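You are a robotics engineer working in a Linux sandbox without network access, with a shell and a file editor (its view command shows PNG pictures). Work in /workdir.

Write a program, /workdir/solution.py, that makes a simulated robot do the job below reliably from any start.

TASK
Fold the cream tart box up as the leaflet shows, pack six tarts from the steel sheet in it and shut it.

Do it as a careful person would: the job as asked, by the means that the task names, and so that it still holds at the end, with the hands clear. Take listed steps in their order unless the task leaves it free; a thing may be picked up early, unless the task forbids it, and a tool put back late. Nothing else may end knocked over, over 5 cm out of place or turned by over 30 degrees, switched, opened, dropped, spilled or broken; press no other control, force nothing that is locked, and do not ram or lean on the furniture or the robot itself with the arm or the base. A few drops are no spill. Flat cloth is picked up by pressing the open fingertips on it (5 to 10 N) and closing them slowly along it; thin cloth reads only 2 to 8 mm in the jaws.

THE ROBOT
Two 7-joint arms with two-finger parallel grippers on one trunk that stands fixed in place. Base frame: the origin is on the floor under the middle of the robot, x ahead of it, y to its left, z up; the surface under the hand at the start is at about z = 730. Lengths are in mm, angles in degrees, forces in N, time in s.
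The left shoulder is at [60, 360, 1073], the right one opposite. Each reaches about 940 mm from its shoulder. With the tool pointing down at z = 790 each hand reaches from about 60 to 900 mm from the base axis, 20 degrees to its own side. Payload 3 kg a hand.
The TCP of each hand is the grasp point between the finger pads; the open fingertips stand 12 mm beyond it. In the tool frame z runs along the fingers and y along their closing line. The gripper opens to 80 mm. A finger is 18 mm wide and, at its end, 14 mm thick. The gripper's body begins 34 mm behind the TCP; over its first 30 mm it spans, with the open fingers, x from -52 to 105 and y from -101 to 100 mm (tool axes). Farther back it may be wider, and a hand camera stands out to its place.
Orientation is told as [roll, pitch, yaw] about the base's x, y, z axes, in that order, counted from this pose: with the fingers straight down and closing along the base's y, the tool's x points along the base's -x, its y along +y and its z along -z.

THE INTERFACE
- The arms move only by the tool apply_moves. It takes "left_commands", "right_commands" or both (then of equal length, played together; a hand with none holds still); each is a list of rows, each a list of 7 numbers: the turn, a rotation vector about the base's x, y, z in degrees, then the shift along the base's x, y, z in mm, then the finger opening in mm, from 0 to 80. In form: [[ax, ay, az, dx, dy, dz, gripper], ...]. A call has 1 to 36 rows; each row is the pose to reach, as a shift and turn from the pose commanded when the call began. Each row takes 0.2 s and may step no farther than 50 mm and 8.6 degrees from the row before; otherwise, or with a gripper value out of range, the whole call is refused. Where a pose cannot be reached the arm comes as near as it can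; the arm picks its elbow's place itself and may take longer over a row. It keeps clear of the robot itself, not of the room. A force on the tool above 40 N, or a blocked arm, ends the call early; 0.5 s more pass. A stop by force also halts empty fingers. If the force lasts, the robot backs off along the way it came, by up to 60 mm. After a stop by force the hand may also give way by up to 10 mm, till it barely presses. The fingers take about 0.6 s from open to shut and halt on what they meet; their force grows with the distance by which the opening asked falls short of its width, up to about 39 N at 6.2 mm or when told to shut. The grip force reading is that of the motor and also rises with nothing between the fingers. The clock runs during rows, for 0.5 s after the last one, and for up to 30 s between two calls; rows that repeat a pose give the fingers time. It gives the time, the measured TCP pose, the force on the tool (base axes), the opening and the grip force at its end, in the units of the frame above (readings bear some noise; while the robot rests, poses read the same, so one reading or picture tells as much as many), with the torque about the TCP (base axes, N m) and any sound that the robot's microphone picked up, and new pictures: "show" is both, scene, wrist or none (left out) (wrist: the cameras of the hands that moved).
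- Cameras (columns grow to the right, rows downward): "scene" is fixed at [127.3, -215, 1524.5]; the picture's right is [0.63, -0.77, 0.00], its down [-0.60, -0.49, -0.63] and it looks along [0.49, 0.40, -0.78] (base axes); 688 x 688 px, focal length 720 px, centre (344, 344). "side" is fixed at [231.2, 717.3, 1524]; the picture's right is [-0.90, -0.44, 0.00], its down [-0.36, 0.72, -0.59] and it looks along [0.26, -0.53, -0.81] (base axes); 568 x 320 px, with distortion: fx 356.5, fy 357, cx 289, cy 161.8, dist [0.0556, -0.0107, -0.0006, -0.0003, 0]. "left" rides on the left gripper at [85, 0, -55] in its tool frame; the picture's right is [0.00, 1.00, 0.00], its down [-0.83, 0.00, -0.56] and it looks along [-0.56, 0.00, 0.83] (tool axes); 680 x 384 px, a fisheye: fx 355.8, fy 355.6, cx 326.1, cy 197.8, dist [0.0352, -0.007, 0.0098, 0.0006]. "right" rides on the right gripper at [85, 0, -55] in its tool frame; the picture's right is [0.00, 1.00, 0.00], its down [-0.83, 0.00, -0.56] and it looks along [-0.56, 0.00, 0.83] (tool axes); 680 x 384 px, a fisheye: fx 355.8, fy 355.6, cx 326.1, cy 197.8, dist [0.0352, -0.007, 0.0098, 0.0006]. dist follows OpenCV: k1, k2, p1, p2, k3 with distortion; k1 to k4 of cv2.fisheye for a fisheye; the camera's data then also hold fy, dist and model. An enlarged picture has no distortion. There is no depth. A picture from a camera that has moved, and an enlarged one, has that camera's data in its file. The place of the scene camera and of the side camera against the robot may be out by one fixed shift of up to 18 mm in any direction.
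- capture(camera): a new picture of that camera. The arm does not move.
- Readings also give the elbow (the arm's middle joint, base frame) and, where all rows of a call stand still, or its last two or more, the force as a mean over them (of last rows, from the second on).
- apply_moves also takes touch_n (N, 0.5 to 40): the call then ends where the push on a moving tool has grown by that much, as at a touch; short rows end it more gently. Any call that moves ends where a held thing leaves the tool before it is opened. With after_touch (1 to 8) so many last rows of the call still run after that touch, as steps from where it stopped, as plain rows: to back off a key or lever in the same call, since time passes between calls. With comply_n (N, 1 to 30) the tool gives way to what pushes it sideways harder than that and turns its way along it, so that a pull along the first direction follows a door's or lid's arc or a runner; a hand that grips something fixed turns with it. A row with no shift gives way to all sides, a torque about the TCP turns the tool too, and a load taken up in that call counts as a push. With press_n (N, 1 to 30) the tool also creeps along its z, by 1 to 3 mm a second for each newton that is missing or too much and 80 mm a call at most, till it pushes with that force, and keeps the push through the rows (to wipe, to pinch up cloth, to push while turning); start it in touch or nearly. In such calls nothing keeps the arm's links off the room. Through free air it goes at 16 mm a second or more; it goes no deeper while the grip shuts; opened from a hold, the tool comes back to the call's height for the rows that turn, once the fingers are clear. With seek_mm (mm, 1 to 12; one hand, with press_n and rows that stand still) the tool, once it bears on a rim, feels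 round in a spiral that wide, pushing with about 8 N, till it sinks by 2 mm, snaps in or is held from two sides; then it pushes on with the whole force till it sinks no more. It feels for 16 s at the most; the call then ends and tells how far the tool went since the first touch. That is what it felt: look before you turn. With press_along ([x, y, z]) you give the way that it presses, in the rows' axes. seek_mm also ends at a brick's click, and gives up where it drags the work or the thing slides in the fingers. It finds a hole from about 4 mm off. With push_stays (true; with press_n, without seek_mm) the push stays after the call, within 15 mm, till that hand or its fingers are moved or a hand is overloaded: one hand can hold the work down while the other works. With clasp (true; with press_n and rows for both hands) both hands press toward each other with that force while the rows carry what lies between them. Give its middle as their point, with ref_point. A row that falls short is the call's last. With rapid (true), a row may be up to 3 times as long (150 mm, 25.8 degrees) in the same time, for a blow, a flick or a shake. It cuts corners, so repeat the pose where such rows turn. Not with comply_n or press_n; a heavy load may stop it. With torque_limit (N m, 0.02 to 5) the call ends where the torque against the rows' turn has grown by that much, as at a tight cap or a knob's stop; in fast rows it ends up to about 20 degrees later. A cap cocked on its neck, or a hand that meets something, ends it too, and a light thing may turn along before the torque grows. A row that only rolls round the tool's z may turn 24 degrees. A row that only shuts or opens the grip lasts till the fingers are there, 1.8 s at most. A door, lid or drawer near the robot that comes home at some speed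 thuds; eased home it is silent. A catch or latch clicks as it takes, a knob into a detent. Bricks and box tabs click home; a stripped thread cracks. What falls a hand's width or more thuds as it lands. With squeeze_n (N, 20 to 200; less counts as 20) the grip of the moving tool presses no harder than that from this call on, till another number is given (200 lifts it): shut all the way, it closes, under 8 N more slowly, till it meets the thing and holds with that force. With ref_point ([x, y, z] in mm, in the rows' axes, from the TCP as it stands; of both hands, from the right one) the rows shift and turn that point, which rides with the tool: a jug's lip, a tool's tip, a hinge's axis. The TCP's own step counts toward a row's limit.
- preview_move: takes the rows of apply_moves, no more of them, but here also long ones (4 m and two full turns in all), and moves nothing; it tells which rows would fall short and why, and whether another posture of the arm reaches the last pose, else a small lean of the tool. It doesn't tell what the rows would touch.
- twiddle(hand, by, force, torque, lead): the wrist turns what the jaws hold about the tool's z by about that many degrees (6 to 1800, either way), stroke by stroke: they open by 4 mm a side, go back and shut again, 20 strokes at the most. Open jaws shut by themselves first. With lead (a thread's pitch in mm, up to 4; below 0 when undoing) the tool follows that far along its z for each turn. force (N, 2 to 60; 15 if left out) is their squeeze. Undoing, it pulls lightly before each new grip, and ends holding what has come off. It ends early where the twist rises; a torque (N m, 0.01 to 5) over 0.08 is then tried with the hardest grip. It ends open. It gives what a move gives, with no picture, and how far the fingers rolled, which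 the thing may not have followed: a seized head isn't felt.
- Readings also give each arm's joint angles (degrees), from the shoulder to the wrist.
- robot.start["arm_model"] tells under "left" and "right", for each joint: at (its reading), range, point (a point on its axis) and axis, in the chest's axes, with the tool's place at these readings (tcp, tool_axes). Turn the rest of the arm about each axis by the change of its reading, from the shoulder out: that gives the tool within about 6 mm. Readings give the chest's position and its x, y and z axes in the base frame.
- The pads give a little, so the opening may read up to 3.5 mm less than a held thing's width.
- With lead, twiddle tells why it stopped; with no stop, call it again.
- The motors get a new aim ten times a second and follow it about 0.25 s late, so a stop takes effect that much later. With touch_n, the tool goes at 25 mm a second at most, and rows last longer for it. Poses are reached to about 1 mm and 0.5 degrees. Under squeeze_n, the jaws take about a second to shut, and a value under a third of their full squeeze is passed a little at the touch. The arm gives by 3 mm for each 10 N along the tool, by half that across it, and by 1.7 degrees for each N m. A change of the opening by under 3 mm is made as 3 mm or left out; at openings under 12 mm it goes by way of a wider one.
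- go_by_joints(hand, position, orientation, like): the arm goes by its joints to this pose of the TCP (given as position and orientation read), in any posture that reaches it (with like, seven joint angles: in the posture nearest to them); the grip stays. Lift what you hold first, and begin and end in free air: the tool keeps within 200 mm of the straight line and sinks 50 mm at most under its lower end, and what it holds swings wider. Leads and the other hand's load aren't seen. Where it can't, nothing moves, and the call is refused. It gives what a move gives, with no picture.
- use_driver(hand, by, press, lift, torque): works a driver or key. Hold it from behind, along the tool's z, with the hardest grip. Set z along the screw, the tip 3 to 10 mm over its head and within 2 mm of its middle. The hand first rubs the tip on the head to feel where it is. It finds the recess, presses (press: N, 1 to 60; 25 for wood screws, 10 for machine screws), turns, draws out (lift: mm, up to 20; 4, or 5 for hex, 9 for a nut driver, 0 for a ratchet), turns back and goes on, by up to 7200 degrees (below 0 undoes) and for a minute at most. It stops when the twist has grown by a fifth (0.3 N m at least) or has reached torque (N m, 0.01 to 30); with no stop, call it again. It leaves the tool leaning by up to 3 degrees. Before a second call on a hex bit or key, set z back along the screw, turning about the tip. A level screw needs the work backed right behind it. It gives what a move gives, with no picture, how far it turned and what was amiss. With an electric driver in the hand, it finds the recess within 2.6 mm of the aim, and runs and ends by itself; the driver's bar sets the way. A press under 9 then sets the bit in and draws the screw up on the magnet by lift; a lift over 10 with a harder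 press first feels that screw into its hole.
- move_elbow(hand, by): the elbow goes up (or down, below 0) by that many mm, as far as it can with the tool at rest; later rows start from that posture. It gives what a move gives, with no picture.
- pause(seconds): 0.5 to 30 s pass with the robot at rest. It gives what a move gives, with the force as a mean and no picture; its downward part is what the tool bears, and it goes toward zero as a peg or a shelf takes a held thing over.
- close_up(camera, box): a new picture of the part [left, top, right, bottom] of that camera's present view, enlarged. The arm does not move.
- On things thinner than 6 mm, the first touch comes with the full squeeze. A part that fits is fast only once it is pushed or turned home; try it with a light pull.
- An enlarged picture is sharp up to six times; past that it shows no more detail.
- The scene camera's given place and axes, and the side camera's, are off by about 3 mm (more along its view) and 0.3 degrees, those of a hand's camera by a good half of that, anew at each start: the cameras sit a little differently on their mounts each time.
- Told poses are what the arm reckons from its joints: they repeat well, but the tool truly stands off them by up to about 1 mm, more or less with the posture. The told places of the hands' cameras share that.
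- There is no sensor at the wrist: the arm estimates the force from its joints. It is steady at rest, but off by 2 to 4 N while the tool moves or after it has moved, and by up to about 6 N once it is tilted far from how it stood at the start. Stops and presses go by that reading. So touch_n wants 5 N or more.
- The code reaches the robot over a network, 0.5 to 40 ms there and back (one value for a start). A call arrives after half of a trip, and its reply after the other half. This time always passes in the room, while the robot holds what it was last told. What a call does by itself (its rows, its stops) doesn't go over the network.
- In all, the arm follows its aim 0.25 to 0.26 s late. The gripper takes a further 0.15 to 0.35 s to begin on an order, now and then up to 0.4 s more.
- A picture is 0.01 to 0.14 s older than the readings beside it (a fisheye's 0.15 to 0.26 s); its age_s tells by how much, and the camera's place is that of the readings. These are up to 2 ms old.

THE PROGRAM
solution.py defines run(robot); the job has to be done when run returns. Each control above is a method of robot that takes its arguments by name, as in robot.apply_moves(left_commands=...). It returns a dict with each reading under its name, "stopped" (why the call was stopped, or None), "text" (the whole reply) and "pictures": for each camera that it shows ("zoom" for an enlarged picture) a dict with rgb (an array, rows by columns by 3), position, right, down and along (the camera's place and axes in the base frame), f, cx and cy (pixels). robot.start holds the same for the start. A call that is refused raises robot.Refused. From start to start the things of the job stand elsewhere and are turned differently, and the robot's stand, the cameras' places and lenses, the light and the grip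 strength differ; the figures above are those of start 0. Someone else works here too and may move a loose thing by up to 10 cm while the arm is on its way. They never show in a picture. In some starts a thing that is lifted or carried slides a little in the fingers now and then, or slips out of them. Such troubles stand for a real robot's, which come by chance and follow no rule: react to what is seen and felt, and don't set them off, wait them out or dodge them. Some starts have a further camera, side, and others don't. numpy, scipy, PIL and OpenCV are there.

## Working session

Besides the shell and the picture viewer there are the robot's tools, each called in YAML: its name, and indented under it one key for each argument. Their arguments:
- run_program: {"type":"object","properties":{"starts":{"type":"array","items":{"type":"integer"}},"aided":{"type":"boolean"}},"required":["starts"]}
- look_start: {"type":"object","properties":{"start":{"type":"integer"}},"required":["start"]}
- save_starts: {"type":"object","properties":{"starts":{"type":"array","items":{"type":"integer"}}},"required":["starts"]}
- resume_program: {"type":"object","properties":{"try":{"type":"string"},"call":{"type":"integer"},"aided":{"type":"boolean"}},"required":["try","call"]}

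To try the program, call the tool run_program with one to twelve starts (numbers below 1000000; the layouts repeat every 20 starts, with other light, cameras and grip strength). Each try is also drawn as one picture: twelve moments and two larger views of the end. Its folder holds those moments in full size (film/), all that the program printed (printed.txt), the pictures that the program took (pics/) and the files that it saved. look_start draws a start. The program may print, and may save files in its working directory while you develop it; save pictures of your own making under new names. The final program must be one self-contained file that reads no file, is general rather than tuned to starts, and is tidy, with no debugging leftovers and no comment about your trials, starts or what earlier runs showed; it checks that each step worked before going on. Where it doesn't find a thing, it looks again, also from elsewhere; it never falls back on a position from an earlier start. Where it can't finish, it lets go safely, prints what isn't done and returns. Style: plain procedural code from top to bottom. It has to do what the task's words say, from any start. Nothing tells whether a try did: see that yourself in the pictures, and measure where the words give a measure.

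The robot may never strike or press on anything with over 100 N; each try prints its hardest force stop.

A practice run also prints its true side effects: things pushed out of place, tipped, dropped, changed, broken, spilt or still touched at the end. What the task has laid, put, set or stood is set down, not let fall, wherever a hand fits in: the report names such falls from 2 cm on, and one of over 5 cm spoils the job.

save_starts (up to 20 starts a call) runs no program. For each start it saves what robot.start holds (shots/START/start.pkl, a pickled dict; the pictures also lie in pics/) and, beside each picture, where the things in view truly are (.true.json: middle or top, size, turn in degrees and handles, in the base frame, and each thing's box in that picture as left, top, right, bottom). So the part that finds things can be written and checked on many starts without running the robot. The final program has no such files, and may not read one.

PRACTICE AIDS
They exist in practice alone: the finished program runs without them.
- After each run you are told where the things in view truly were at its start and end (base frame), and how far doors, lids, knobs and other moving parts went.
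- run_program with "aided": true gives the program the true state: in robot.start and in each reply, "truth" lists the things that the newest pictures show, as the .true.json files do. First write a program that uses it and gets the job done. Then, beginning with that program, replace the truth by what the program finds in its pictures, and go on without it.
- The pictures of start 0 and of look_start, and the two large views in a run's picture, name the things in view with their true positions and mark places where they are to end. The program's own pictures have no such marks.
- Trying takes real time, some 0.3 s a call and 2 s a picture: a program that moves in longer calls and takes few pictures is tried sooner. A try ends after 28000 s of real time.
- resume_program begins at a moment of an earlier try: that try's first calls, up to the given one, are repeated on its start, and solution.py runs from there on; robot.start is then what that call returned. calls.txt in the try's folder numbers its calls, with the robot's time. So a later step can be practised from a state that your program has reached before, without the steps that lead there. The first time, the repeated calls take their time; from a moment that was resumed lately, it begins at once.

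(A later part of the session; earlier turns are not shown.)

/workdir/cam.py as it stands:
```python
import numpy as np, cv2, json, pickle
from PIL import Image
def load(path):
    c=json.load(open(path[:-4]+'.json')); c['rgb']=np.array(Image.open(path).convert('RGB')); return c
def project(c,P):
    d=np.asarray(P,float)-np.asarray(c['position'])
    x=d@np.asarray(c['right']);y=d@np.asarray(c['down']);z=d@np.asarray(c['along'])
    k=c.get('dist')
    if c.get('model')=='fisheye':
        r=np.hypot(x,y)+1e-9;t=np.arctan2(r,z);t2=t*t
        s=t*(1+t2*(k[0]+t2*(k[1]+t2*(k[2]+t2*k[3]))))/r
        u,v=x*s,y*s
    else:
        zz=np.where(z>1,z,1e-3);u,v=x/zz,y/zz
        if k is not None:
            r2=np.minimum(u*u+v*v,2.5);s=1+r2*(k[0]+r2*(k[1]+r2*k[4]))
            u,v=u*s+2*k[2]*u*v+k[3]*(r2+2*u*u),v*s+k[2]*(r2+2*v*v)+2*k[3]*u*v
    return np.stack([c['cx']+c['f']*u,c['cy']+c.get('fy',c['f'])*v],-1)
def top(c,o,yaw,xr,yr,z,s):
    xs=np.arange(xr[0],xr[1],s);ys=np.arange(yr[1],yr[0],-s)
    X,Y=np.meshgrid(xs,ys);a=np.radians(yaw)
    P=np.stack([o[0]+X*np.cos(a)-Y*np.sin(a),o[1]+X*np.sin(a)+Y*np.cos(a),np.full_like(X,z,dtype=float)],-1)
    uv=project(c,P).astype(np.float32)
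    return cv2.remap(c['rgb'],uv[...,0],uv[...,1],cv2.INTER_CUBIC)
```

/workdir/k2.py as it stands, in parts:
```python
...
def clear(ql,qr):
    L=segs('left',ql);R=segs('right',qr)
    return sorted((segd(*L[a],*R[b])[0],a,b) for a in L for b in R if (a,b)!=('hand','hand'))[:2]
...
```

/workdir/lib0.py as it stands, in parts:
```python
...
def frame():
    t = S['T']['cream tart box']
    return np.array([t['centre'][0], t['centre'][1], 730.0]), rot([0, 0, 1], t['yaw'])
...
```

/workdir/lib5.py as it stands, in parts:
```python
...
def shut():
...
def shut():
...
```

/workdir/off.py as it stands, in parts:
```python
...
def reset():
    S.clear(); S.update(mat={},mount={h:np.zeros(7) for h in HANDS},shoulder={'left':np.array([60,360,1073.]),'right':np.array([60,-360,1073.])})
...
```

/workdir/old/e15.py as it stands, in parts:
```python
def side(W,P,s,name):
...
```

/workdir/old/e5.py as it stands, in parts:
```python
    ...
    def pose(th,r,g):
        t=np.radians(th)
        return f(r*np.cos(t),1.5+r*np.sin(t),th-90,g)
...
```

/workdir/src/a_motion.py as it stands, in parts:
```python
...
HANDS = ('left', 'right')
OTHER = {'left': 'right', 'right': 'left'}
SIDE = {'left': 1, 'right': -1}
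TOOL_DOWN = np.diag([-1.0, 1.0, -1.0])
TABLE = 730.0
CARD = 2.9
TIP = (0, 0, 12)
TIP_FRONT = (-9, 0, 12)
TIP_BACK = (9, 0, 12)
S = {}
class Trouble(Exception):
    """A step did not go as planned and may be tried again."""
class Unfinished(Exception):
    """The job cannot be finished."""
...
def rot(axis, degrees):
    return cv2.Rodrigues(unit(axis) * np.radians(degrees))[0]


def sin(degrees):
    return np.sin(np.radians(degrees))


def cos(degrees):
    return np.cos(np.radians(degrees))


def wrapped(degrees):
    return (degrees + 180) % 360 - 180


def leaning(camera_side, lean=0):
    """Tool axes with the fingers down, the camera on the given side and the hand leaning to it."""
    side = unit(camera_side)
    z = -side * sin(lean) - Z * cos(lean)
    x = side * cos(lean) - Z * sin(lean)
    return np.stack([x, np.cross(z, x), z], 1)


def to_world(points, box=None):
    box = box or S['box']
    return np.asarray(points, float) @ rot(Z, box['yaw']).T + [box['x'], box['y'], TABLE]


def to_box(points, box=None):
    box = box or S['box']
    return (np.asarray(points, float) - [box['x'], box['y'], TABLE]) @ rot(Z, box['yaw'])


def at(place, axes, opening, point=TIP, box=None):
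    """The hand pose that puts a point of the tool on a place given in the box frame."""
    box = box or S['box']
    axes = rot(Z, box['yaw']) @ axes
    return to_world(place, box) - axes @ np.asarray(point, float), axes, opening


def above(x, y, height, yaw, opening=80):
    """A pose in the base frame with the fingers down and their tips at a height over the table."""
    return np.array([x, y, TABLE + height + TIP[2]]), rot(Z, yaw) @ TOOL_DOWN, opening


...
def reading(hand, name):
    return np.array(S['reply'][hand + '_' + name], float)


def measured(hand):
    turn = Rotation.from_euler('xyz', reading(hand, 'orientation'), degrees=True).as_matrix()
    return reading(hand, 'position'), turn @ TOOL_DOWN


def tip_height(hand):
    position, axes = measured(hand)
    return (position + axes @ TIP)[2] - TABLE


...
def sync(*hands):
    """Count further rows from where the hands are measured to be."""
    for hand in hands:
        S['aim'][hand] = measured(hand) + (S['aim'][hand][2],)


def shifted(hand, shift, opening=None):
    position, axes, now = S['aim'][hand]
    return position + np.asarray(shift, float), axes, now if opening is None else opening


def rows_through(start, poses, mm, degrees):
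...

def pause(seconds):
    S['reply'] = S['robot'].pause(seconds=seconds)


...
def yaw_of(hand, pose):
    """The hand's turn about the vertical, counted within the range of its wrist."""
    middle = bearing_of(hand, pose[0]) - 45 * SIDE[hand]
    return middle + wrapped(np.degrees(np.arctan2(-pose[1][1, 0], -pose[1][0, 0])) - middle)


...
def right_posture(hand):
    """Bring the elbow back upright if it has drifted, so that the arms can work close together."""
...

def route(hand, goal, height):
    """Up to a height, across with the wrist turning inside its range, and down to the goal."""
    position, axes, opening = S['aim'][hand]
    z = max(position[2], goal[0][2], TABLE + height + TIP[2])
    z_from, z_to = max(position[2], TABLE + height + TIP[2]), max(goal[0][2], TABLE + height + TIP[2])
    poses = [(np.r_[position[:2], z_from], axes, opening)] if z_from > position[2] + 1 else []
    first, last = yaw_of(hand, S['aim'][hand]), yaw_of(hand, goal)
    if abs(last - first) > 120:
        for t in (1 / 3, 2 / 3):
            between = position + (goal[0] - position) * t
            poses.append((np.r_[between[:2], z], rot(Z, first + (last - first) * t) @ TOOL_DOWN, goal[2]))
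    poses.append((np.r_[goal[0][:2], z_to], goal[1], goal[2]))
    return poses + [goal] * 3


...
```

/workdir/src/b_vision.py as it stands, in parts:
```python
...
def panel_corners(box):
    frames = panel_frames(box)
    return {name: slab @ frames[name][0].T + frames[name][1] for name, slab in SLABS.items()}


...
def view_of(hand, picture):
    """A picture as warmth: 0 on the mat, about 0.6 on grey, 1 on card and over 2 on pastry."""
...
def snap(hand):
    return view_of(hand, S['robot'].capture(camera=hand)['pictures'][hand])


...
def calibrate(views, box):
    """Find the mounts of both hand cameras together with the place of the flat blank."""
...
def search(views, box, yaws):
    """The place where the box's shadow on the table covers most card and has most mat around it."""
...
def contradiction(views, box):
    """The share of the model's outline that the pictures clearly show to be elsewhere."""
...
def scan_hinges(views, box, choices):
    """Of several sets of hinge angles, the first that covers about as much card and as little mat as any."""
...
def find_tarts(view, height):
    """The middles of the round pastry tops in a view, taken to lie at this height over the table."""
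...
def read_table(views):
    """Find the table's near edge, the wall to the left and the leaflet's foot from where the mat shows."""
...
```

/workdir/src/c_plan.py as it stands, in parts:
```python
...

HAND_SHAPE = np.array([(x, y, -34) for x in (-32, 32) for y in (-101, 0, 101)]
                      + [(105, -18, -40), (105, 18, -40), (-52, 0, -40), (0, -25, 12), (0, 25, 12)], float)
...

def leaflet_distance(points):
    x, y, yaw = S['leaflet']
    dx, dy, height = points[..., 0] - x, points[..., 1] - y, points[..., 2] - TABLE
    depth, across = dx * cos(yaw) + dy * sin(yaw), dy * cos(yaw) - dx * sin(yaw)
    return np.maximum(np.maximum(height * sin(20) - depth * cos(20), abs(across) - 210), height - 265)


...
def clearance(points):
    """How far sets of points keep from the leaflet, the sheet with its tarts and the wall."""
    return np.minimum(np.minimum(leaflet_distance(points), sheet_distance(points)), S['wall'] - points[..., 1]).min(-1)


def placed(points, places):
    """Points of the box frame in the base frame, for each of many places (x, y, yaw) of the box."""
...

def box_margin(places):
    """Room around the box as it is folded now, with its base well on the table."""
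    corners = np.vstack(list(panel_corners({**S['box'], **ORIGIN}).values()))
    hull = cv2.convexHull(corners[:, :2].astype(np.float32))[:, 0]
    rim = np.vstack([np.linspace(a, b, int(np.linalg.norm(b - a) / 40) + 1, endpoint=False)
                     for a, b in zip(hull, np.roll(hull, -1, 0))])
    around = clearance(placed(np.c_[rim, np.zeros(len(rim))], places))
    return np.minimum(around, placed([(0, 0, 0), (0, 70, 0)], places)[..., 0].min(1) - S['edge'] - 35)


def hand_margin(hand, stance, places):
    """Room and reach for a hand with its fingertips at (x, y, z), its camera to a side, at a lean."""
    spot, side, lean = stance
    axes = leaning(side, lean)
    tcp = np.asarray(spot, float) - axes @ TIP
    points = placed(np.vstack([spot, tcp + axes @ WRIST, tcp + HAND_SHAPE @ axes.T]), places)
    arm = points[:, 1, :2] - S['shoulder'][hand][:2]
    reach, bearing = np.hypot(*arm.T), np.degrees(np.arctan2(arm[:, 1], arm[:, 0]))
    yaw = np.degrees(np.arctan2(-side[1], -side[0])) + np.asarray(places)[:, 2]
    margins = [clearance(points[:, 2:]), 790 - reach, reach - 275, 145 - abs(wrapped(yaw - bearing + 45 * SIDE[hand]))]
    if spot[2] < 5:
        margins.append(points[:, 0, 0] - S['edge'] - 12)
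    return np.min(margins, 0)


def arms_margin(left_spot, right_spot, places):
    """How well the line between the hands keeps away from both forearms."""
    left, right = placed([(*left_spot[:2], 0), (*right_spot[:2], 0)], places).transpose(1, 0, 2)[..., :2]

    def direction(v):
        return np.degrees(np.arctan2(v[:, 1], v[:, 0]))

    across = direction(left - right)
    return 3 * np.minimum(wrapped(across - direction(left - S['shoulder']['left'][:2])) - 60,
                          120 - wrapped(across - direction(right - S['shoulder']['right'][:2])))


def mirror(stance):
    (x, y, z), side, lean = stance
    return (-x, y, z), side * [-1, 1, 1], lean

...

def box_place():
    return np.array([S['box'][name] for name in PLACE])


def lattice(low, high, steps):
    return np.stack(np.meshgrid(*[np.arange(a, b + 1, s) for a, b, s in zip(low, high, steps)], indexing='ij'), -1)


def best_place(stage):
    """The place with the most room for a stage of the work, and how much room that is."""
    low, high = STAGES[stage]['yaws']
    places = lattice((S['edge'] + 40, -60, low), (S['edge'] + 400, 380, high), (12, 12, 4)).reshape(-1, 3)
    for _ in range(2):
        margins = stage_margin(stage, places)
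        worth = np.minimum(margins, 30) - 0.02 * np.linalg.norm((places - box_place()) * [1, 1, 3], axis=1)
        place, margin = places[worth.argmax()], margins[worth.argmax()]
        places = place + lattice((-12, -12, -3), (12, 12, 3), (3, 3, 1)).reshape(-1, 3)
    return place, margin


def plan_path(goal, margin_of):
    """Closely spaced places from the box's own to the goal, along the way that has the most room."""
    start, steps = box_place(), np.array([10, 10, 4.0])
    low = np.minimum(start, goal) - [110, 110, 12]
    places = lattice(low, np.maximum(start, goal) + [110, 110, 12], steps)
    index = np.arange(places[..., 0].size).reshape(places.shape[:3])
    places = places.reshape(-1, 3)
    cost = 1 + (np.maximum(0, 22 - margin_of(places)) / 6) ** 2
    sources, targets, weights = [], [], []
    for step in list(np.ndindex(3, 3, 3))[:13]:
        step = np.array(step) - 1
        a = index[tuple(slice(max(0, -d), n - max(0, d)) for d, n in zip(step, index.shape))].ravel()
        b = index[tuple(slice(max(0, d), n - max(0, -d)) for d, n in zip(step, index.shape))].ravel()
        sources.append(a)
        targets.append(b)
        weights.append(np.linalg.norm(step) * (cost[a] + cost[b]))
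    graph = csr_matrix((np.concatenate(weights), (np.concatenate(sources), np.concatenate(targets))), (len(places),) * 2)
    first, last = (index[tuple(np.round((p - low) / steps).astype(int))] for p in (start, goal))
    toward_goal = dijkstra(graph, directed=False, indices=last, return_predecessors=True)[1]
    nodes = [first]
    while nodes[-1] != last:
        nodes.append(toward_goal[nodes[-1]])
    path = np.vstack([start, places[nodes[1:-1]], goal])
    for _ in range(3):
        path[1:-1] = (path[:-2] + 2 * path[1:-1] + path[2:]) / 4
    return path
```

```bash
cd /workdir; cp -r src src_ctx6; python3 - <<'E'
import re
s=open('src/a_motion.py').read()
a=s.index('def at(place'); b=s.index('def above(')
s=s[:a]+'''def at(place, axes, opening, point=TIP):
    """The hand pose that puts a point of the tool on a place."""
    return np.asarray(place, float) - axes @ np.asarray(point, float), axes, opening


def raised(pose, by):
    return pose[0] + Z * by, pose[1], pose[2]


def opened(pose, opening):
    return pose[0], pose[1], opening


def world(pose, box=None):
    """A hand pose of the box frame in the base frame."""
    box = box or S['box']
    return to_world(pose[0], box), rot(Z, box['yaw']) @ pose[1], pose[2]


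'''+s[b:]
a=s.index('def shifted('); b=s.index('def pause(')
s=s[:a]+'''def rows_through(ways, mm, degrees):
    """Rows in small steps through each hand's poses, with the hands passing their poses together."""
    rows = {hand: [S['aim'][hand]] for hand in ways}
    for index in range(max(len(poses) for poses in ways.values())):
        legs = {hand: (rows[hand][-1], poses[min(index, len(poses) - 1)]) for hand, poses in ways.items()}
        turns = {hand: Rotation.from_matrix(b[1] @ a[1].T).as_rotvec() for hand, (a, b) in legs.items()}
        steps = max(max(np.linalg.norm(b[0] - a[0]) / mm, np.degrees(np.linalg.norm(turns[hand])) / degrees)
                    for hand, (a, b) in legs.items())
        count = max(1, int(np.ceil(steps - 1e-6)))
        for hand, (a, b) in legs.items():
            rows[hand] += [(a[0] + (b[0] - a[0]) * t, Rotation.from_rotvec(turns[hand] * t).as_matrix() @ a[1],
                            a[2] + (b[2] - a[2]) * t) for t in np.arange(1, count + 1) / count]
    return {hand: poses[1:] for hand, poses in rows.items()}


def move_both(ways, mm=40, degrees=8, **options):
    """Move each given hand through its poses. Raises Trouble where the robot stops or falls short."""
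    rows = rows_through(ways, mm, degrees)
    for first in range(0, max(len(poses) for poses in rows.values()), 36):
        commands = {}
        for hand in rows:
            origin, axes, _ = S['aim'][hand]
            commands[hand + '_commands'] = [
                np.r_[Rotation.from_matrix(a @ axes.T).as_rotvec(degrees=True), p - origin, np.clip(g, 0, 80)].tolist()
                for p, a, g in rows[hand][first:first + 36]]
            S['aim'][hand] = rows[hand][first:first + 36][-1]
        reply = S['reply'] = S['robot'].apply_moves(**commands, **options)
        short = any(np.linalg.norm(measured(hand)[0] - S['aim'][hand][0]) > 20 for hand in rows)
        if reply['stopped'] or short:
            sync(*HANDS)
            raise Trouble(reply['stopped'] or 'a hand fell short of its aim')


def move(hand, poses, **options):
    move_both({hand: poses}, **options)


def work(hand, poses, **options):
    """Move a hand through poses of the box frame."""
    move(hand, [world(pose) for pose in poses], **options)


'''+s[b:]
a=s.index('def route(')
s=s[:a]+'''def route(hand, goal, height):
    """Up to a height, across with the wrist turning inside its range, and down to the goal."""
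    start = S['aim'][hand]
    up, down = (raised(pose, max(0, TABLE + height + TIP[2] - pose[0][2])) for pose in (start, goal))
    first, last = yaw_of(hand, start), yaw_of(hand, goal)
    across = [(up[0] + (down[0] - up[0]) * t, rot(Z, first + (last - first) * t) @ TOOL_DOWN, goal[2]) for t in (1 / 3, 2 / 3)]
    return [up, *across, down, goal, goal, goal]


def go(goals, height=90):
    """Bring hands to their goals through free air, with the fingertips at least this high on the way."""
    move_both({hand: route(hand, goal, height) for hand, goal in goals.items()})
    sync(*goals)
'''
open('src/a_motion.py','w').write(s)

s=open('src/c_plan.py').read()
a=s.index('HAND_SHAPE'); b=s.index('def leaflet_distance')
s=s[:a]+'''HAND_BODY = np.array([(x, y, -34) for x in (-32, 32) for y in (-101, 0, 101)]
                     + [(105, -18, -40), (105, 18, -40), (-52, 0, -40)], float)
WRIST = np.array([0, 0, -207.0])
STAND_FRONT, STAND_TOP = 165.0, 740.0
ORIGIN = {'x': 0.0, 'y': 0.0, 'yaw': 0.0}


'''+s[b:]
a=s.index('def box_margin'); b=s.index('def box_place')
s=s[:a]+'''def box_margin(places):
    """Room around the box as it is folded now, with its base well on the table."""
    corners = np.vstack(list(panel_corners({**S['box'], **ORIGIN}).values()))
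    hull = cv2.convexHull(corners[:, :2].astype(np.float32))[:, 0]
    rim = np.vstack([np.linspace(a, b, int(np.linalg.norm(b - a) / 60) + 1, endpoint=False)
                     for a, b in zip(hull, np.roll(hull, -1, 0))])
    points = placed(np.c_[rim, np.zeros(len(rim))], places)
    on_table = placed([(0, 0, 0), (0, 70, 0)], places)[..., 0].min(1) - S['edge'] - 35
    return np.min([clearance(points), points[..., 0].min(1) - STAND_FRONT, on_table], 0)


def arm_of(hand, pose, places):
    """Where the wrist is seen from above, how far out from the shoulder, and in which direction."""
    wrist = placed([pose[0] + pose[1] @ WRIST], places)[:, 0, :2]
    arm = wrist - S['shoulder'][hand][:2]
    reach = np.hypot(*arm.T)
    return wrist, reach, arm / reach[:, None]


def hand_margin(hand, pose, places):
    """Room and reach for a hand at a pose of the box frame."""
    tcp, axes, opening = pose
    fingers = [(0, side * (opening / 2 + 14), TIP[2]) for side in (-1, 1)]
    points = placed(tcp + np.vstack([fingers, HAND_BODY]) @ axes.T, places)
    _, reach, direction = arm_of(hand, pose, places)
    twist = np.degrees(np.arctan2(-axes[1, 0], -axes[0, 0]) - np.arctan2(direction[:, 1], direction[:, 0]))
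    margins = [clearance(points), np.maximum(points[..., 0] - STAND_FRONT, 3 * (points[..., 2] - STAND_TOP - 10)).min(1) - 20,
               790 - reach, reach - 275, 145 - abs(wrapped(twist + np.asarray(places)[:, 2] + 45 * SIDE[hand]))]
    if (tcp + axes @ TIP)[2] < 5:
        margins.append(points[:, :2, 0].min(1) - S['edge'])
    return np.min(margins, 0)


def arms_margin(left_pose, right_pose, places):
    """How well each wrist keeps away from the end of the other forearm."""
    left, _, left_way = arm_of('left', left_pose, places)
    right, _, right_way = arm_of('right', right_pose, places)
    return np.minimum(np.hypot(*(left - 88 * left_way - right).T), np.hypot(*(right - 88 * right_way - left).T)) - 180


def work_margin(stances, places):
    """The least room that the box and the hands have at each place. A stance gives a pose for one or both hands."""
    margins = [box_margin(places)]
    for stance in stances:
        margins += [hand_margin(hand, pose, places) for hand, pose in stance.items()]
        if len(stance) == 2:
            margins.append(arms_margin(stance['left'], stance['right'], places))
    return np.min(margins, 0)


'''+s[b:]
a=s.index('def best_place'); b=s.index('def plan_path')
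s=s[:a]+'''def best_place(stances, later, yaws):
    """A near place with room for the stances, if possible also for the later ones, and how much room that is."""
    places = lattice((S['edge'] + 40, -40, yaws[0]), (S['edge'] + 400, 400, yaws[1]), (15, 15, 5)).reshape(-1, 3)
    for _ in range(2):
        margins = work_margin(stances, places)
        near_best = margins > min(margins.max(), 20) - 20
        places, margins = places[near_best], margins[near_best]
        worth = (np.minimum(margins, 20) + 0.5 * np.clip(work_margin(later, places), -20, 25)
                 - 0.015 * np.linalg.norm((places - box_place()) * [1, 1, 3], axis=1))
        place, margin = places[worth.argmax()], margins[worth.argmax()]
        places = place + lattice((-15, -15, -4), (15, 15, 4), (3, 3, 1)).reshape(-1, 3)
    return place, margin


'''+s[b:]
s=s.replace('def plan_path(goal, margin_of):','def plan_path(goal, stances):').replace('margin_of(places)','work_margin(stances, places)')
open('src/c_plan.py','w').write(s)
E
cat > src/d_look.py <<'E'


# ---------------------------------------------------------------- keeping track of the box

PARKED = {'left': above(370, 490, 290, -90), 'right': above(420, -170, 290, 90)}


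def let_go():
    """Free both hands from whatever they touch and lift them clear."""
    for _ in range(3):
        ways = {}
        for hand in HANDS:
            position, axes, opening = S['aim'][hand]
            loose = position, axes, max(opening, 28) if S['reply'][hand + '_finger_gap'] > 1.5 else opening
            rise = max(0, 100 - tip_height(hand))
            ways[hand] = [loose] * 4 + [raised(loose, rise / 5), raised(loose, rise)]
        try:
            return move_both(ways, mm=15)
        except Trouble as trouble:
            print('On letting go:', trouble)


def lift_to(goals):
    """Bring hands to goals high over the table, one by one where they are in each other's way."""
    try:
        go(goals, 200)
    except Trouble:
        let_go()
        for hand in sorted(HANDS, key=tip_height, reverse=True):
            go({hand: PARKED[hand]}, 280)
        go(goals, 280)
    for hand in goals:
        right_posture(hand)


def overview():
    """A picture of the box from each hand, high on either side of it."""
    corners = np.vstack(list(panel_corners(S['box']).values()))
    x, y, _ = (corners.min(0) + corners.max(0)) / 2
    x, y = np.clip(x, 380, 560), np.clip(y, 0, 340)
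    lift_to({'left': above(x, y + 135, 280, -90), 'right': above(x, y - 135, 280, 90)})
    return [snap(hand) for hand in HANDS]


def distance_moved(a, b):
    return np.linalg.norm((to_world([(0, -100, 0), (0, 200, 0)], a) - to_world([(0, -100, 0), (0, 200, 0)], b)), axis=1).max()


def locate(choices=({},), hinges=()):
    """Look where the box is and which of several sets of hinge angles it has. Gives how far it has moved."""
    before = S['box']
    box = {**before, **choices[0]}
    for attempt in range(4):
        views = overview()
        if attempt:
            span = 24 if attempt == 1 else 60
            box = search(views, box, box['yaw'] + np.arange(-span, span + 1, 4))
        box = fit(views, box)[0]
        box, agreeing, spread = fit(views, scan_hinges(views, box, choices), hinges, (10, 6, 4, 3))
        if agreeing > 60 and spread < 1.5 and contradiction(views, box) < 0.15:
            S['box'] = box
            return distance_moved(before, box)
        if attempt:
            S['box'] = box
    raise Unfinished('the box cannot be made out')


def hover(stance, height=200):
    """Bring hands to poses just over the box and make sure that it is still where it was seen."""
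    go({hand: world(pose) for hand, pose in stance.items()}, height)
    views = [snap(hand) for hand in HANDS]
    box = fit(views, S['box'])[0]
    if distance_moved(box, S['box']) > 5 or contradiction(views, box) > 0.35:
        raise Trouble('the box has moved')


def gather_tarts(views):
    """The tarts that the views show, each from the camera that is most nearly over it."""
    sightings = [(np.linalg.norm(tart - view['position'][:2]), tuple(tart)) for view in views for tart in find_tarts(view, 22.5)]
    tarts = []
    for distance, tart in sorted(sightings):
        if distance < 420 and all(np.linalg.norm(other - tart) > 30 for other in tarts):
            tarts.append(np.array(tart))
    return tarts


def survey():
    """Find the flat blank, the tarts and the bounds of the table, and calibrate the hand cameras on the blank."""
    views = [view_of(hand, S['robot'].start['pictures'][hand]) for hand in HANDS if hand in S['robot'].start['pictures']]
    for x, apart in ((480, 0), (400, -70), (540, 50)):
        lift_to({'left': above(x, 420 + apart, 290, -90), 'right': above(x, -150 - apart, 290, 90)})
        fresh = [snap(hand) for hand in HANDS]
        S['box'] = fit(fresh, search(fresh, ORIGIN, np.arange(-180, 180, 5)))[0]
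        if contradiction(fresh, S['box']) < 0.3:
            break
    else:
        raise Unfinished('the blank is not to be seen')
    for _ in range(3):
        blank = overview()
        x, y, _ = to_world((0, 60, 0))
        x = np.clip(x - 70, 370, 480)
        lift_to({'left': above(x, min(y + 130, 480), 280, -10), 'right': above(x, y - 150, 280, 20)})
        blank += [snap(hand) for hand in HANDS]
        box = calibrate(blank, fit(blank, S['box'])[0])
        if contradiction(blank, box) < 0.1:
            break
        S['mount'] = {hand: np.zeros(7) for hand in HANDS}
        S['box'] = fit(blank[2:], search(blank[2:], box, box['yaw'] + np.arange(-40, 41, 4)))[0]
    S['box'] = box
    views += fresh + blank
    for x, y in ((420, -100), (560, -100), (480, 150)):
        if len(gather_tarts(views)) >= 6:
            break
        lift_to({'left': PARKED['left'], 'right': above(x, y, 280, 90)})
        views.append(snap('right'))
    tarts = gather_tarts(views)
    if len(tarts) < 4:
        raise Unfinished('the tarts are not to be seen')
    S['sheet'] = cv2.minAreaRect(np.float32(tarts))
    read_table(views)


# ---------------------------------------------------------------- moving the box

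def on_card(x, y, camera_side):
    return at((x, y, CARD), leaning(camera_side), 0)


def on_side(hand, z=16, opening=36):
    """Astride the side wall that is nearer to the hand."""
    return at((92 * SIDE[hand], -15 * SIDE[hand], z), leaning(Y * SIDE[hand]), opening)


SLIDE_GRIPS = [{'left': on_card(*left, left_side), 'right': on_card(*right, right_side)}
               for left, right in (((118, 100), (-118, -103)), ((118, 100), (-20, -150)), ((20, 200), (20, -150)),
                                   ((40, 100), (-118, -103)), ((-20, 100), (-20, -150)))
               for left_side in (X, Y) for right_side in (-X, -Y)]


def along_path(pose, path):
    return [world(pose, dict(zip(PLACE, place))) for place in path]


def slide(goal):
    """Slide the flat blank to a place under the shut fingers of both hands."""
    line = np.linspace(box_place(), goal, 6)
    grip = max(SLIDE_GRIPS, key=lambda g: min(work_margin([g], line).min(), 15))
    path = plan_path(goal, [grip])
    hover({hand: raised(pose, 70) for hand, pose in grip.items()})
    move_both({hand: [world(raised(pose, 4))] for hand, pose in grip.items()}, mm=15)
    move_both({hand: [world(raised(pose, -2.5))] for hand, pose in grip.items()}, mm=1.8)
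    move_both({hand: along_path(raised(pose, -2.5), path) for hand, pose in grip.items()}, mm=12, degrees=2.2)
    S['box'] = {**S['box'], **dict(zip(PLACE, goal))}
    move_both({hand: [world(raised(pose, z)) for z in (4, 12, 80)] for hand, pose in grip.items()})


def pinch_side(hand):
    work(hand, [on_side(hand)], mm=15)
    work(hand, [on_side(hand, opening=0)] * 5, squeeze_n=25)
    if S['reply'][hand + '_finger_gap'] < 0.8:
        raise Trouble('the side wall is not between the fingers')


def carry(goal, hands):
    """Take the box by a side wall and lead it over the table to a place."""
    line = np.linspace(box_place(), goal, 6)
    hand = max(hands, key=lambda h: hand_margin(h, on_side(h), line).min())
    path = plan_path(goal, [{hand: on_side(hand)}])
    lift_to({OTHER[hand]: PARKED[OTHER[hand]]})
    hover({hand: on_side(hand, 75)})
    pinch_side(hand)
    move(hand, along_path(on_side(hand, 17.5, 0), path), mm=12, degrees=4)
    S['box'] = {**S['box'], **dict(zip(PLACE, goal))}
    work(hand, [on_side(hand, opening=0)] + [on_side(hand)] * 4 + [on_side(hand, 90)], mm=20)


def make_room(stances, later, yaws):
    """Move the box, if need be, to where the hands have room for their stances."""
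    for attempt in range(5):
        goal, best = best_place(stances, later, yaws)
        room = work_margin(stances, [box_place()])[0]
        if room >= min(best - 5, 10) - 2 * attempt and yaws[0] - 6 < S['box']['yaw'] < yaws[1] + 6:
            return
        upright = [hand for hand in HANDS if S['box'].get(hand + ' side', 0) > 60]
        try:
            if upright:
                carry(goal, upright)
            else:
                slide(goal)
        except Trouble as trouble:
            print('On moving the box:', trouble)
            let_go()
        locate()
E
cat > src/e_fold.py <<'E'


# ---------------------------------------------------------------- folding

def press_down(hand, pin):
    """Pin the card to the table with about 24 N."""
    work(hand, [raised(pin, 3)], mm=15)
    idle = reading(hand, 'contact_force')[2]
    work(hand, [raised(pin, -7)], mm=2.1)
    force = max(reading(hand, 'contact_force')[2] - idle, 8)
    work(hand, [raised(pin, -np.clip(7 * 24 / force, 7, 14))], mm=2.1)


def lift_off(hand, pin):
    work(hand, [raised(pin, 4)], mm=4)
    work(hand, [raised(pin, 80)], mm=20)


def skim_height(hand, pose, gap):
    """Feel for the table under a pose of height 0. Gives the aim at which the fingertips clear it by a gap."""
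    work(hand, [raised(pose, 2.5)], mm=15)
    work(hand, [raised(pose, -2.2)], mm=0.7)
    z = tip_height(hand) + gap
    work(hand, [raised(pose, z)] * 3)
    return 2 * z - tip_height(hand)


def flap(name, hand, crease, out, length, opening, top, hold, pin):
    """A flap that one hand bends to an angle and holds there for some seconds, while the other pins the card."""
    return {'name': name, 'hand': hand, 'crease': np.array([*crease, 0.0]), 'out': out, 'length': length,
            'opening': opening, 'top': top, 'hold': hold, 'pin': pin}


def pin_at(x, y, camera_side, lean=0):
    return at((x, y, CARD), leaning(camera_side, lean), 80, TIP_BACK if lean else TIP)


SIDES = [flap(hand + ' side', hand, (91.5 * s, 25 * s), X * s, 45, 60, 139, 20, pin_at(-62 * s, -40 * s, -X * s))
         for hand, s in (('right', -1), ('left', 1))]
WINGS = [flap(hand + ' wing', hand, (86.6 * s, 205), X * s, 37, 36, 155, 12, pin_at(-58 * s, 205, -X * s))
         for hand, s in (('left', 1), ('right', -1))]
TUCK = flap('tuck', 'left', (0, 264.5), Y, 36.5, 60, 116, 12, pin_at(0, 145, -Y, 8))
BACK = flap('back wall', 'left', (0, 76.5), Y, 188, 60, 90, 8, on_side('right', 12, 0))


def by_flap(part, distance, z, lean=0):
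    """The inner edges of the fingertips at a distance out from a flap's crease and at a height."""
    return at(part['crease'] + part['out'] * distance + Z * z, leaning(part['out'], lean), part['opening'], TIP_FRONT)


def under_flap(part, angle, overlap=9):
    """The fingers behind the edge of a flap that stands at an angle."""
    lean = min(15, 178 - angle)
    slope, length = max(angle, 90 - lean), part['length']
    if angle < 90:
        overlap = min(overlap, (length * sin(angle) - 2 - 18 * sin(lean)) / sin(slope))
    return by_flap(part, length * cos(angle) + CARD / 2 * sin(angle) - overlap * cos(slope),
                   length * sin(angle) + CARD / 2 * (1 - cos(angle)) - overlap * sin(slope), lean)


def flap_stances(part):
    poses = [by_flap(part, part['length'] + 5, 0), by_flap(part, part['length'] + 5, 7, 15),
             under_flap(part, 90), under_flap(part, part['top'])]
    return [{part['hand']: pose, OTHER[part['hand']]: part['pin']} for pose in poses]


def fold_flap(part):
    """Push on the flap's edge and lift it by friction, get under it, bend it well over and hold it."""
    hand, pinning, length = part['hand'], OTHER[part['hand']], part['length']
    hover({hand: by_flap(part, length + 5, 75), pinning: raised(part['pin'], 72)})
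    press_down(pinning, part['pin'])
    z = skim_height(hand, by_flap(part, length + 5, 0), 0.7)
    pushed = length - 9
    work(hand, [by_flap(part, length + 3, z), by_flap(part, pushed, z)], mm=2.2)
    work(hand, [by_flap(part, pushed, z + rise, lean) for rise, lean in ((0.8, 2), (1.9, 6), (3.2, 10), (4.6, 14), (6.3, 15))]
         + [by_flap(part, pushed * cos(angle), pushed * sin(angle), 15) for angle in range(19, 48, 4)])
    work(hand, [by_flap(part, length * cos(angle) - 3, length * sin(angle) - 9, 15) for angle in (35, 28, 21)]
         + [by_flap(part, length + 5, 7, 15)], mm=4)
    work(hand, [under_flap(part, angle) for angle in np.r_[14:61:4, np.linspace(67, part['top'], 13)]])
    pause(part['hold'])
    work(hand, [under_flap(part, angle) for angle in np.linspace(part['top'] - 10, 70, 8)]
         + [by_flap(part, 22, 45, 8), by_flap(part, 26, 75)])
    lift_off(pinning, part['pin'])


def ear(side, end, hand, pin):
    return {'name': f'{side} {end} ear', 'hand': hand, 'x': SIDE[side], 'y': 1 if end == 'back' else -1, 'pin': pin}


EARS = [ear('right', 'back', 'right', pin_at(64, 170, X)), ear('right', 'front', 'right', pin_at(64, 170, X)),
        ear('left', 'front', 'right', pin_at(64, 170, X)), ear('left', 'back', 'left', pin_at(-64, -107, -X))]


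def behind_ear(part, angle, z=14):
    """The shut fingers behind an ear that is turned in by an angle."""
    sx, sy = part['x'], part['y']
    along, normal = np.array([-sx * sin(angle), sy * cos(angle), 0]), np.array([sx * cos(angle), sy * sin(angle), 0])
    hinge = np.array([sx * np.interp(angle, [60, 120], [93.5, 98.5]), sy * 73.5, z])
    if angle <= 90:
        lever, edge = np.interp(angle, [-25, -10, 60, 90], [32, 44, 44, 48]), 9 * sx
    else:
        lever, edge = np.interp(angle, [90, 120], [30, 40]), -9 * sx
    axes = leaning(-X, -sx * np.interp(angle, [50, 90], [20, 0]))
    return at(hinge + along * lever + normal * CARD / 2 + Y * sy * 14, axes, 0, (edge, 0, TIP[2]))


def ear_stances(part):
    return [{part['hand']: behind_ear(part, angle), OTHER[part['hand']]: part['pin']} for angle in (-15, 10, 50, 90, 135)]


def fold_ear(part):
    hand, pinning = part['hand'], OTHER[part['hand']]
    hover({hand: behind_ear(part, -25, 80), pinning: raised(part['pin'], 72)})
    press_down(pinning, part['pin'])
    work(hand, [behind_ear(part, -25)], mm=15)
    work(hand, [behind_ear(part, angle) for angle in np.r_[-10:135:10, 135]])
    pause(8)
    work(hand, [behind_ear(part, angle) for angle in np.r_[120:55:-15, 55]] + [behind_ear(part, 55, 75)])
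    lift_off(pinning, part['pin'])


FRONT_PIN = pin_at(55, 92, X)
FRONT_CREASE, FRONT_EDGE = -76.5, -170.2


def by_front(x, y, z, lean=0, opening=38):
    """The outer face of the finger that is nearer to the box, at its tip."""
    return at((x, y, z), rot(X, lean) @ leaning(-X), opening, (0, opening / 2 + 14, TIP[2]))


def front_stances():
    poses = [by_front(-18, FRONT_EDGE - 8, 0, 0, 0), by_front(-68, FRONT_EDGE - 14, 5.5), by_front(-68, -38, 10)]
    return [{'left': FRONT_PIN, 'right': pose} for pose in poses]


def roll_front():
    """Raise the front wall, roll the inner wall over the ears and pinch it till its tabs sit in the slots."""
    hover({'right': by_front(-18, FRONT_EDGE - 4, 80, 0, 0), 'left': raised(FRONT_PIN, 75)})
    press_down('left', FRONT_PIN)
    z = skim_height('right', by_front(-18, FRONT_EDGE - 4, 0, 0, 0), 0.6)
    work('right', [by_front(-18, FRONT_EDGE + push, z, 0, 0) for push in (-2, 6)], mm=2.2)
    work('right', [by_front(-18, FRONT_CREASE - np.sqrt(87.8 ** 2 - h ** 2), z + h, min(10, 1.8 * h), 0)
                   for h in (0.7, 2, 3.5, 5.5, 8, 11, 14, 18, 22, 26, 30, 35, 40, 45, 50)])
    work('right', [by_front(-18, FRONT_CREASE - np.sqrt(93.8 ** 2 - h ** 2), h - 9, 10, 0) for h in (45, 35, 25)]
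         + [by_front(-18, FRONT_EDGE - 8, 6, 10, 0)], mm=8)
    outside = by_front(-68, FRONT_EDGE - 14, 5.5)
    work('right', [opened(outside, 0)] + [outside] * 3, mm=15)
    work('right', [by_front(-68, FRONT_CREASE - 96.5 * cos(a) - CARD / 2 * sin(a) + 1.5, max(5.5, 96.5 * sin(a) - 9.5),
                            np.interp(a, [10, 30], [0, 10])) for a in np.r_[6:51:4, 55:91:5]])
    work('right', [by_front(-68, FRONT_CREASE + 40 * sin(a) - CARD / 2 * cos(a), 46.7 + 40 * cos(a) + CARD / 2 * sin(a), 10)
                   for a in np.arange(7.5, 76, 7.5)]
         + [by_front(-68, -38, h, np.interp(h, [15, 37], [0, 10])) for h in range(53, 22, -4)]
         + [by_front(-68, -39, h, np.interp(h, [15, 37], [0, 10])) for h in (20, 15, 10)])
    pinch = at((-68, -73, 10), leaning(-X), 0)
    for opening in (28, 18, 12, 0):
        work('right', [opened(pinch, opening)] * 3, squeeze_n=25)
    work('right', [pinch] * 5, squeeze_n=200)
    pulled = at((-68, -78, 10), leaning(-X), 0)
    work('right', [pulled, raised(pulled, 7)], mm=1.5)
    thickness = S['reply']['right_finger_gap']
    work('right', [raised(pinch, 7), pinch], mm=1.5)
    work('right', [opened(pinch, 30)] * 4 + [raised(opened(pinch, 30), 70)], mm=15)
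    lift_off('left', FRONT_PIN)
    return thickness


def back_stances():
    poses = [by_flap(BACK, 215, 0), by_flap(BACK, 203, 12, 15), under_flap(BACK, 90, 15)]
    return [{'left': pose, 'right': BACK['pin']} for pose in poses]


def raise_back():
    """Lift the lid at its far end and swing it up with the back wall, while the other hand holds a side."""
    hover({'left': by_flap(BACK, 215, 75), 'right': on_side('right', 80)})
    pinch_side('right')
    work('right', [BACK['pin']], mm=1.5)
    z = skim_height('left', by_flap(BACK, 215, 0), 1.2)
    work('left', [by_flap(BACK, 194, z)], mm=6)
    work('left', [by_flap(BACK, 185.4, z)], mm=2.2)
    work('left', [by_flap(BACK, 185.4 * cos(angle), z + 185.4 * sin(angle), min(15, 2 * angle))
                  for angle in np.r_[0.4, 1, 2, 3, 4, 6, 8, 10:41:3]])
    work('left', [by_flap(BACK, 185.4 * cos(angle), z + 185.4 * sin(angle), 15) for angle in (35, 30, 25, 20, 15, 10, 6)]
         + [by_flap(BACK, 203, 12, 15)])
    work('left', [under_flap(BACK, angle, 15) for angle in np.r_[8:65:4, 66:91:4]])
    pause(BACK['hold'])
    work('left', [under_flap(BACK, angle, 15) for angle in range(84, 35, -6)] + [by_flap(BACK, 205, 95, 15), by_flap(BACK, 205, 215, 15)])
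    work('right', [on_side('right', opening=0)] + [on_side('right')] * 4 + [on_side('right', 90)], mm=20)
E
cat > src/f_pack.py <<'E'


# ---------------------------------------------------------------- packing

TART_SPOTS = [(-49, 27, -45), (0, 27, 45), (49, 27, 45), (-49, -23, 45), (0, -23, 45), (49, -23, 45)]
TART_GRIP = 37.5


def over_spot(spot, z, opening=TART_GRIP):
    return at((spot[0], spot[1], z), rot(Z, spot[2]) @ leaning(-Y), opening)


def pack_stances():
    return [{'right': over_spot(spot, 7)} for spot in TART_SPOTS[::2] + TART_SPOTS[-1:]]


def in_box(tart):
    x, y, _ = to_box([*tart, TABLE])
    return abs(x) < 90 and abs(y) < 76


def look_at_tarts():
    """The tarts in the box and those outside it."""
    x, y = S['sheet'][0]
    bx, by, _ = to_world((0, 0, 0))
    lift_to({'left': above(np.clip(bx, 380, 560), np.clip(by + 100, y + 270, 480), 280, -90), 'right': above(x, y - 70, 250, 90)})
    tarts = gather_tarts([snap(hand) for hand in HANDS])
    return [tart for tart in tarts if in_box(tart)], [tart for tart in tarts if not in_box(tart)]


def pick_yaw(tart, wanted):
    """The hand's turn nearest to the wanted one that keeps it clear of the leaflet."""
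    def worth(yaw):
        tcp, axes, _ = above(*tart, 8, yaw)
        return min(leaflet_distance(tcp + HAND_BODY @ axes.T).min(), 20) - 0.05 * abs(yaw - wanted)

    return max(np.arange(0, 151, 7.5), key=worth)


def pick_tart(tart, yaw):
    """Look at a tart from close by, then close the fingers on it in small steps so that it keeps no dent."""
    for _ in range(4):
        go({'right': above(*tart, 45, yaw, 54)}, 70)
        seen = find_tarts(snap('right'), 22.5)
        nearest = min(seen, key=lambda t: np.linalg.norm(t - tart), default=None)
        if nearest is None or in_box(nearest):
            raise Trouble('the tart is not where it was seen')
        off, tart = np.linalg.norm(nearest - tart), nearest
        if off < 7:
            break
    else:
        raise Trouble('the tart keeps moving')
    move('right', [above(*tart, 32, yaw, 54), above(*tart, 8, yaw, 54)], mm=8)
    for opening in TART_GRIP + 3.3 * np.arange(3, -1, -1):
        move('right', [above(*tart, 8, yaw, opening)] * 2)
    move('right', [above(*tart, z, yaw, TART_GRIP) for z in (11, 15, 24, 34)])


def pack_tart(tart, spot):
    yaw = pick_yaw(tart, yaw_of('right', world(over_spot(spot, 7))))
    pick_tart(tart, yaw)
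    ahead = world(at((np.clip(to_box([*tart, TABLE])[0], -60, 60), -125, 36), over_spot(spot, 7)[1], TART_GRIP))
    move('right', [ahead, raised(ahead, 22)], mm=25)
    work('right', [over_spot(spot, 58), over_spot(spot, 58)], mm=25)
    work('right', [over_spot(spot, 13)], mm=12)
    work('right', [over_spot(spot, 7)], mm=2)
    work('right', [over_spot(spot, 7, 45)] * 4 + [over_spot(spot, 75, 45)], mm=15)


def pack():
    for _ in range(12):
        inside, outside = look_at_tarts()
        if len(inside) >= 6:
            return
        free = [spot for spot in TART_SPOTS
                if all(np.linalg.norm(to_box([*tart, TABLE])[:2] - spot[:2]) > 30 for tart in inside)]
        if outside and free:
            lift_to({'left': PARKED['left']})
            try:
                pack_tart(max(outside, key=lambda tart: tart[1]), free[0])
            except Trouble as trouble:
                print('On packing:', trouble)
                let_go()
    raise Unfinished('not all six tarts are packed')


# ---------------------------------------------------------------- shutting

def under_lid(angle, overlap):
    """The fingers behind the lid's far end while it swings up, with the back wall lagging behind it."""
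    wall, slope = np.interp(angle, [44, 98, 130], [33, 70, 90]), max(angle, 75)
    y = 76.5 + 45 * cos(wall) + 143 * cos(angle) + CARD / 2 * sin(angle) - overlap * cos(slope)
    z = 45 * sin(wall) + 143 * sin(angle) + CARD / 2 * (1 - cos(angle)) - overlap * sin(slope)
    return at((0, y, z), leaning(Y, 15), 60, TIP_FRONT)


def on_lid(ajar, lever, lean=15, deeper=0):
    """The fingertips on top of the lid, at a distance from its crease, while it is ajar by an angle."""
    y, z = 78.7 - lever * cos(ajar) + CARD / 2 * sin(ajar), 46.4 + lever * sin(ajar) + CARD / 2 * cos(ajar)
    return at((0, y, z - deeper), leaning(Y, lean), 60, TIP_FRONT)


def on_front(y, z):
    return at((0, y, z), leaning(-Y, 35), 60)


def by_tuck(y, z, lean=20):
    return at((0, y, z), leaning(-Y, lean), 60, TIP_FRONT)


def shut_stances():
    return [{'left': under_lid(28, 14), 'right': on_front(-78, 43)}, {'left': on_lid(12, 55, 2), 'right': by_tuck(-58, 59)},
            {'right': at((0, -170, 110), leaning(-Y), 60)}]


def shut_lid():
    """Swing the lid over, guide its tuck in behind the front wall and press it home."""
    start = under_lid(28, 14)
    hover({'left': raised(start, 130), 'right': on_front(-78, 75)}, 220)
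    work('right', [on_front(-78, 56)], mm=10)
    work('right', [on_front(-78, 43)], mm=1.5)
    work('left', [start], mm=25)
    work('left', [under_lid(angle, np.interp(angle, [70, 100], [14, 20])) for angle in np.r_[32:101:4, 105:126:5]])
    work('left', [on_lid(ajar, np.interp(ajar, [38, 52], [55, 118])) for ajar in range(52, 37, -1)])
    work('right', [on_front(-90, 54), by_tuck(-105, 72, 25)], mm=8)
    work('left', [on_lid(ajar, 55, np.interp(ajar, [22, 38], [12, 15])) for ajar in range(36, 21, -2)])
    work('right', [by_tuck(-88, 73)], mm=8)
    work('right', [by_tuck(-55, 73)], mm=3)
    angles = range(21, 11, -1)
    move_both({'left': [world(on_lid(ajar, 55, ajar - 10, 1)) for ajar in angles],
               'right': [world(by_tuck(np.interp(ajar, [12, 21], [-58, -55]), np.interp(ajar, [12, 21], [59, 72]))) for ajar in angles]})
    work('right', [by_tuck(-80, 62)], mm=4)
    work('right', [at((0, -170, 110), leaning(-Y), 60)], mm=20)
    work('left', [on_lid(ajar, 55, min(2, ajar), 3) for ajar in (10, 8, 6, 4, 2, 0)] + [on_lid(0, 55, 0, 4)])
    pause(10)
    work('left', [on_lid(0, 55, 0, -10)], mm=2)
    work('left', [on_lid(0, 55, 0, -100)], mm=20)
E
cat > src/g_run.py <<'E'


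# ---------------------------------------------------------------- the job

WALL_YAWS, WING_YAWS, LID_YAWS = (15, 65), (60, 100), (-10, 15)
LOCKED_FRONT = {'front wall': 89, 'wall top': 78, 'inner wall': 101, 'left side': 88.5, 'right side': 88.5}


def attempt(action, *arguments):
    """Run one step; where it meets trouble, free the hands. Tells whether it ran through."""
    try:
        action(*arguments)
        return True
    except Trouble as trouble:
        print('Trouble:', trouble)
        let_go()
        return False


def do_flap(part, least, later, yaws):
    name = part['name']
    for _ in range(5):
        make_room(flap_stances(part), later, yaws)
        attempt(fold_flap, part)
        locate([{name: angle} for angle in (least + 10, least + 20, least, least - 12, 40, 25, 10, 0)], [name])
        if S['box'][name] >= least:
            return
    raise Unfinished(f'the {name} does not stay up')


def do_ear(part, later):
    name = part['name']
    for _ in range(5):
        make_room(ear_stances(part), later, WALL_YAWS)
        through = attempt(fold_ear, part)
        moved = locate([{name: angle} for angle in (82, 40, 20, 0)])
        if through and moved < 8 and S['box'][name] > 60:
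            return
    raise Unfinished(f'the {name} is not folded in')


def do_front():
    loose = [{'front wall': a, 'wall top': b, 'inner wall': c}
             for a, b, c in ((70, 60, 60), (55, 45, 45), (50, 0, 0), (35, 0, 0), (20, 0, 0), (10, 0, 0), (0, 0, 0))]
    for _ in range(5):
        make_room(front_stances(), [], WALL_YAWS)
        through = attempt(roll_front)
        locate([LOCKED_FRONT] + loose)
        if through and S['box']['front wall'] == LOCKED_FRONT['front wall']:
            return
    raise Unfinished('the front wall is not locked')


def do_back(later):
    for _ in range(5):
        make_room(back_stances(), later, LID_YAWS)
        attempt(raise_back)
        locate([{'back wall': angle, 'lid': 4} for angle in (35, 42, 50, 28, 20, 10, 0)], ['back wall', 'lid'])
        if S['box']['back wall'] + S['box']['lid'] > 30:
            return
    raise Unfinished('the back wall does not stay up')


def do_lid():
    for _ in range(1):
        make_room(shut_stances(), [], LID_YAWS)
        attempt(shut_lid)
        locate([{'back wall': a, 'lid': b} for a, b in ((88, 92), (80, 70), (70, 50), (60, 30), (50, 10), (35, 4))], ['back wall', 'lid'])
        if S['box']['back wall'] + S['box']['lid'] > 170:
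            return
    raise Unfinished('the lid is not shut')


def steps():
    walls = [flap_stances(part) for part in SIDES] + [ear_stances(part) for part in EARS] + [front_stances()]
    lid = back_stances() + pack_stances() + shut_stances()
    return ([(survey,)]
            + [(do_flap, part, 70, sum(walls[i + 1:], []), WALL_YAWS) for i, part in enumerate(SIDES)]
            + [(do_ear, part, sum(walls[i + 3:], [])) for i, part in enumerate(EARS)]
            + [(do_front,)]
            + [(do_flap, part, 78, flap_stances(WINGS[1]), WING_YAWS) for part in WINGS]
            + [(do_flap, TUCK, 54, lid, LID_YAWS), (do_back, lid), (pack,), (do_lid,)])


def begin(robot):
    S.update(robot=robot, reply=robot.start, arms=robot.start['arm_model'], chest=np.array(robot.start['chest position']),
             mat={}, mount={hand: np.zeros(7) for hand in HANDS})
    S['shoulder'] = {hand: S['chest'] + S['arms'][hand]['point'][0] for hand in HANDS}
    S['aim'] = {hand: measured(hand) + (80,) for hand in HANDS}


def run(robot):
    begin(robot)
    try:
        for action, *arguments in steps():
            action(*arguments)
        print('The box is folded, packed and shut.')
    except (Trouble, Unfinished) as reason:
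        let_go()
        print('Not done:', reason)
E
sed -i "s#\[a-e\]_#[a-g]_#" off.py
cat > t6.py <<'E'
exec(open('off.py').read())
import pickle
L=pickle.load(open('layouts.pkl','rb'))
def why(st,p):
    P=p[None]; c=[('box',box_margin(P)[0])]
    for i,s in enumerate(st):
        c+=[(f'{h[0]}{i}',hand_margin(h,q,P)[0]) for h,q in s.items()]
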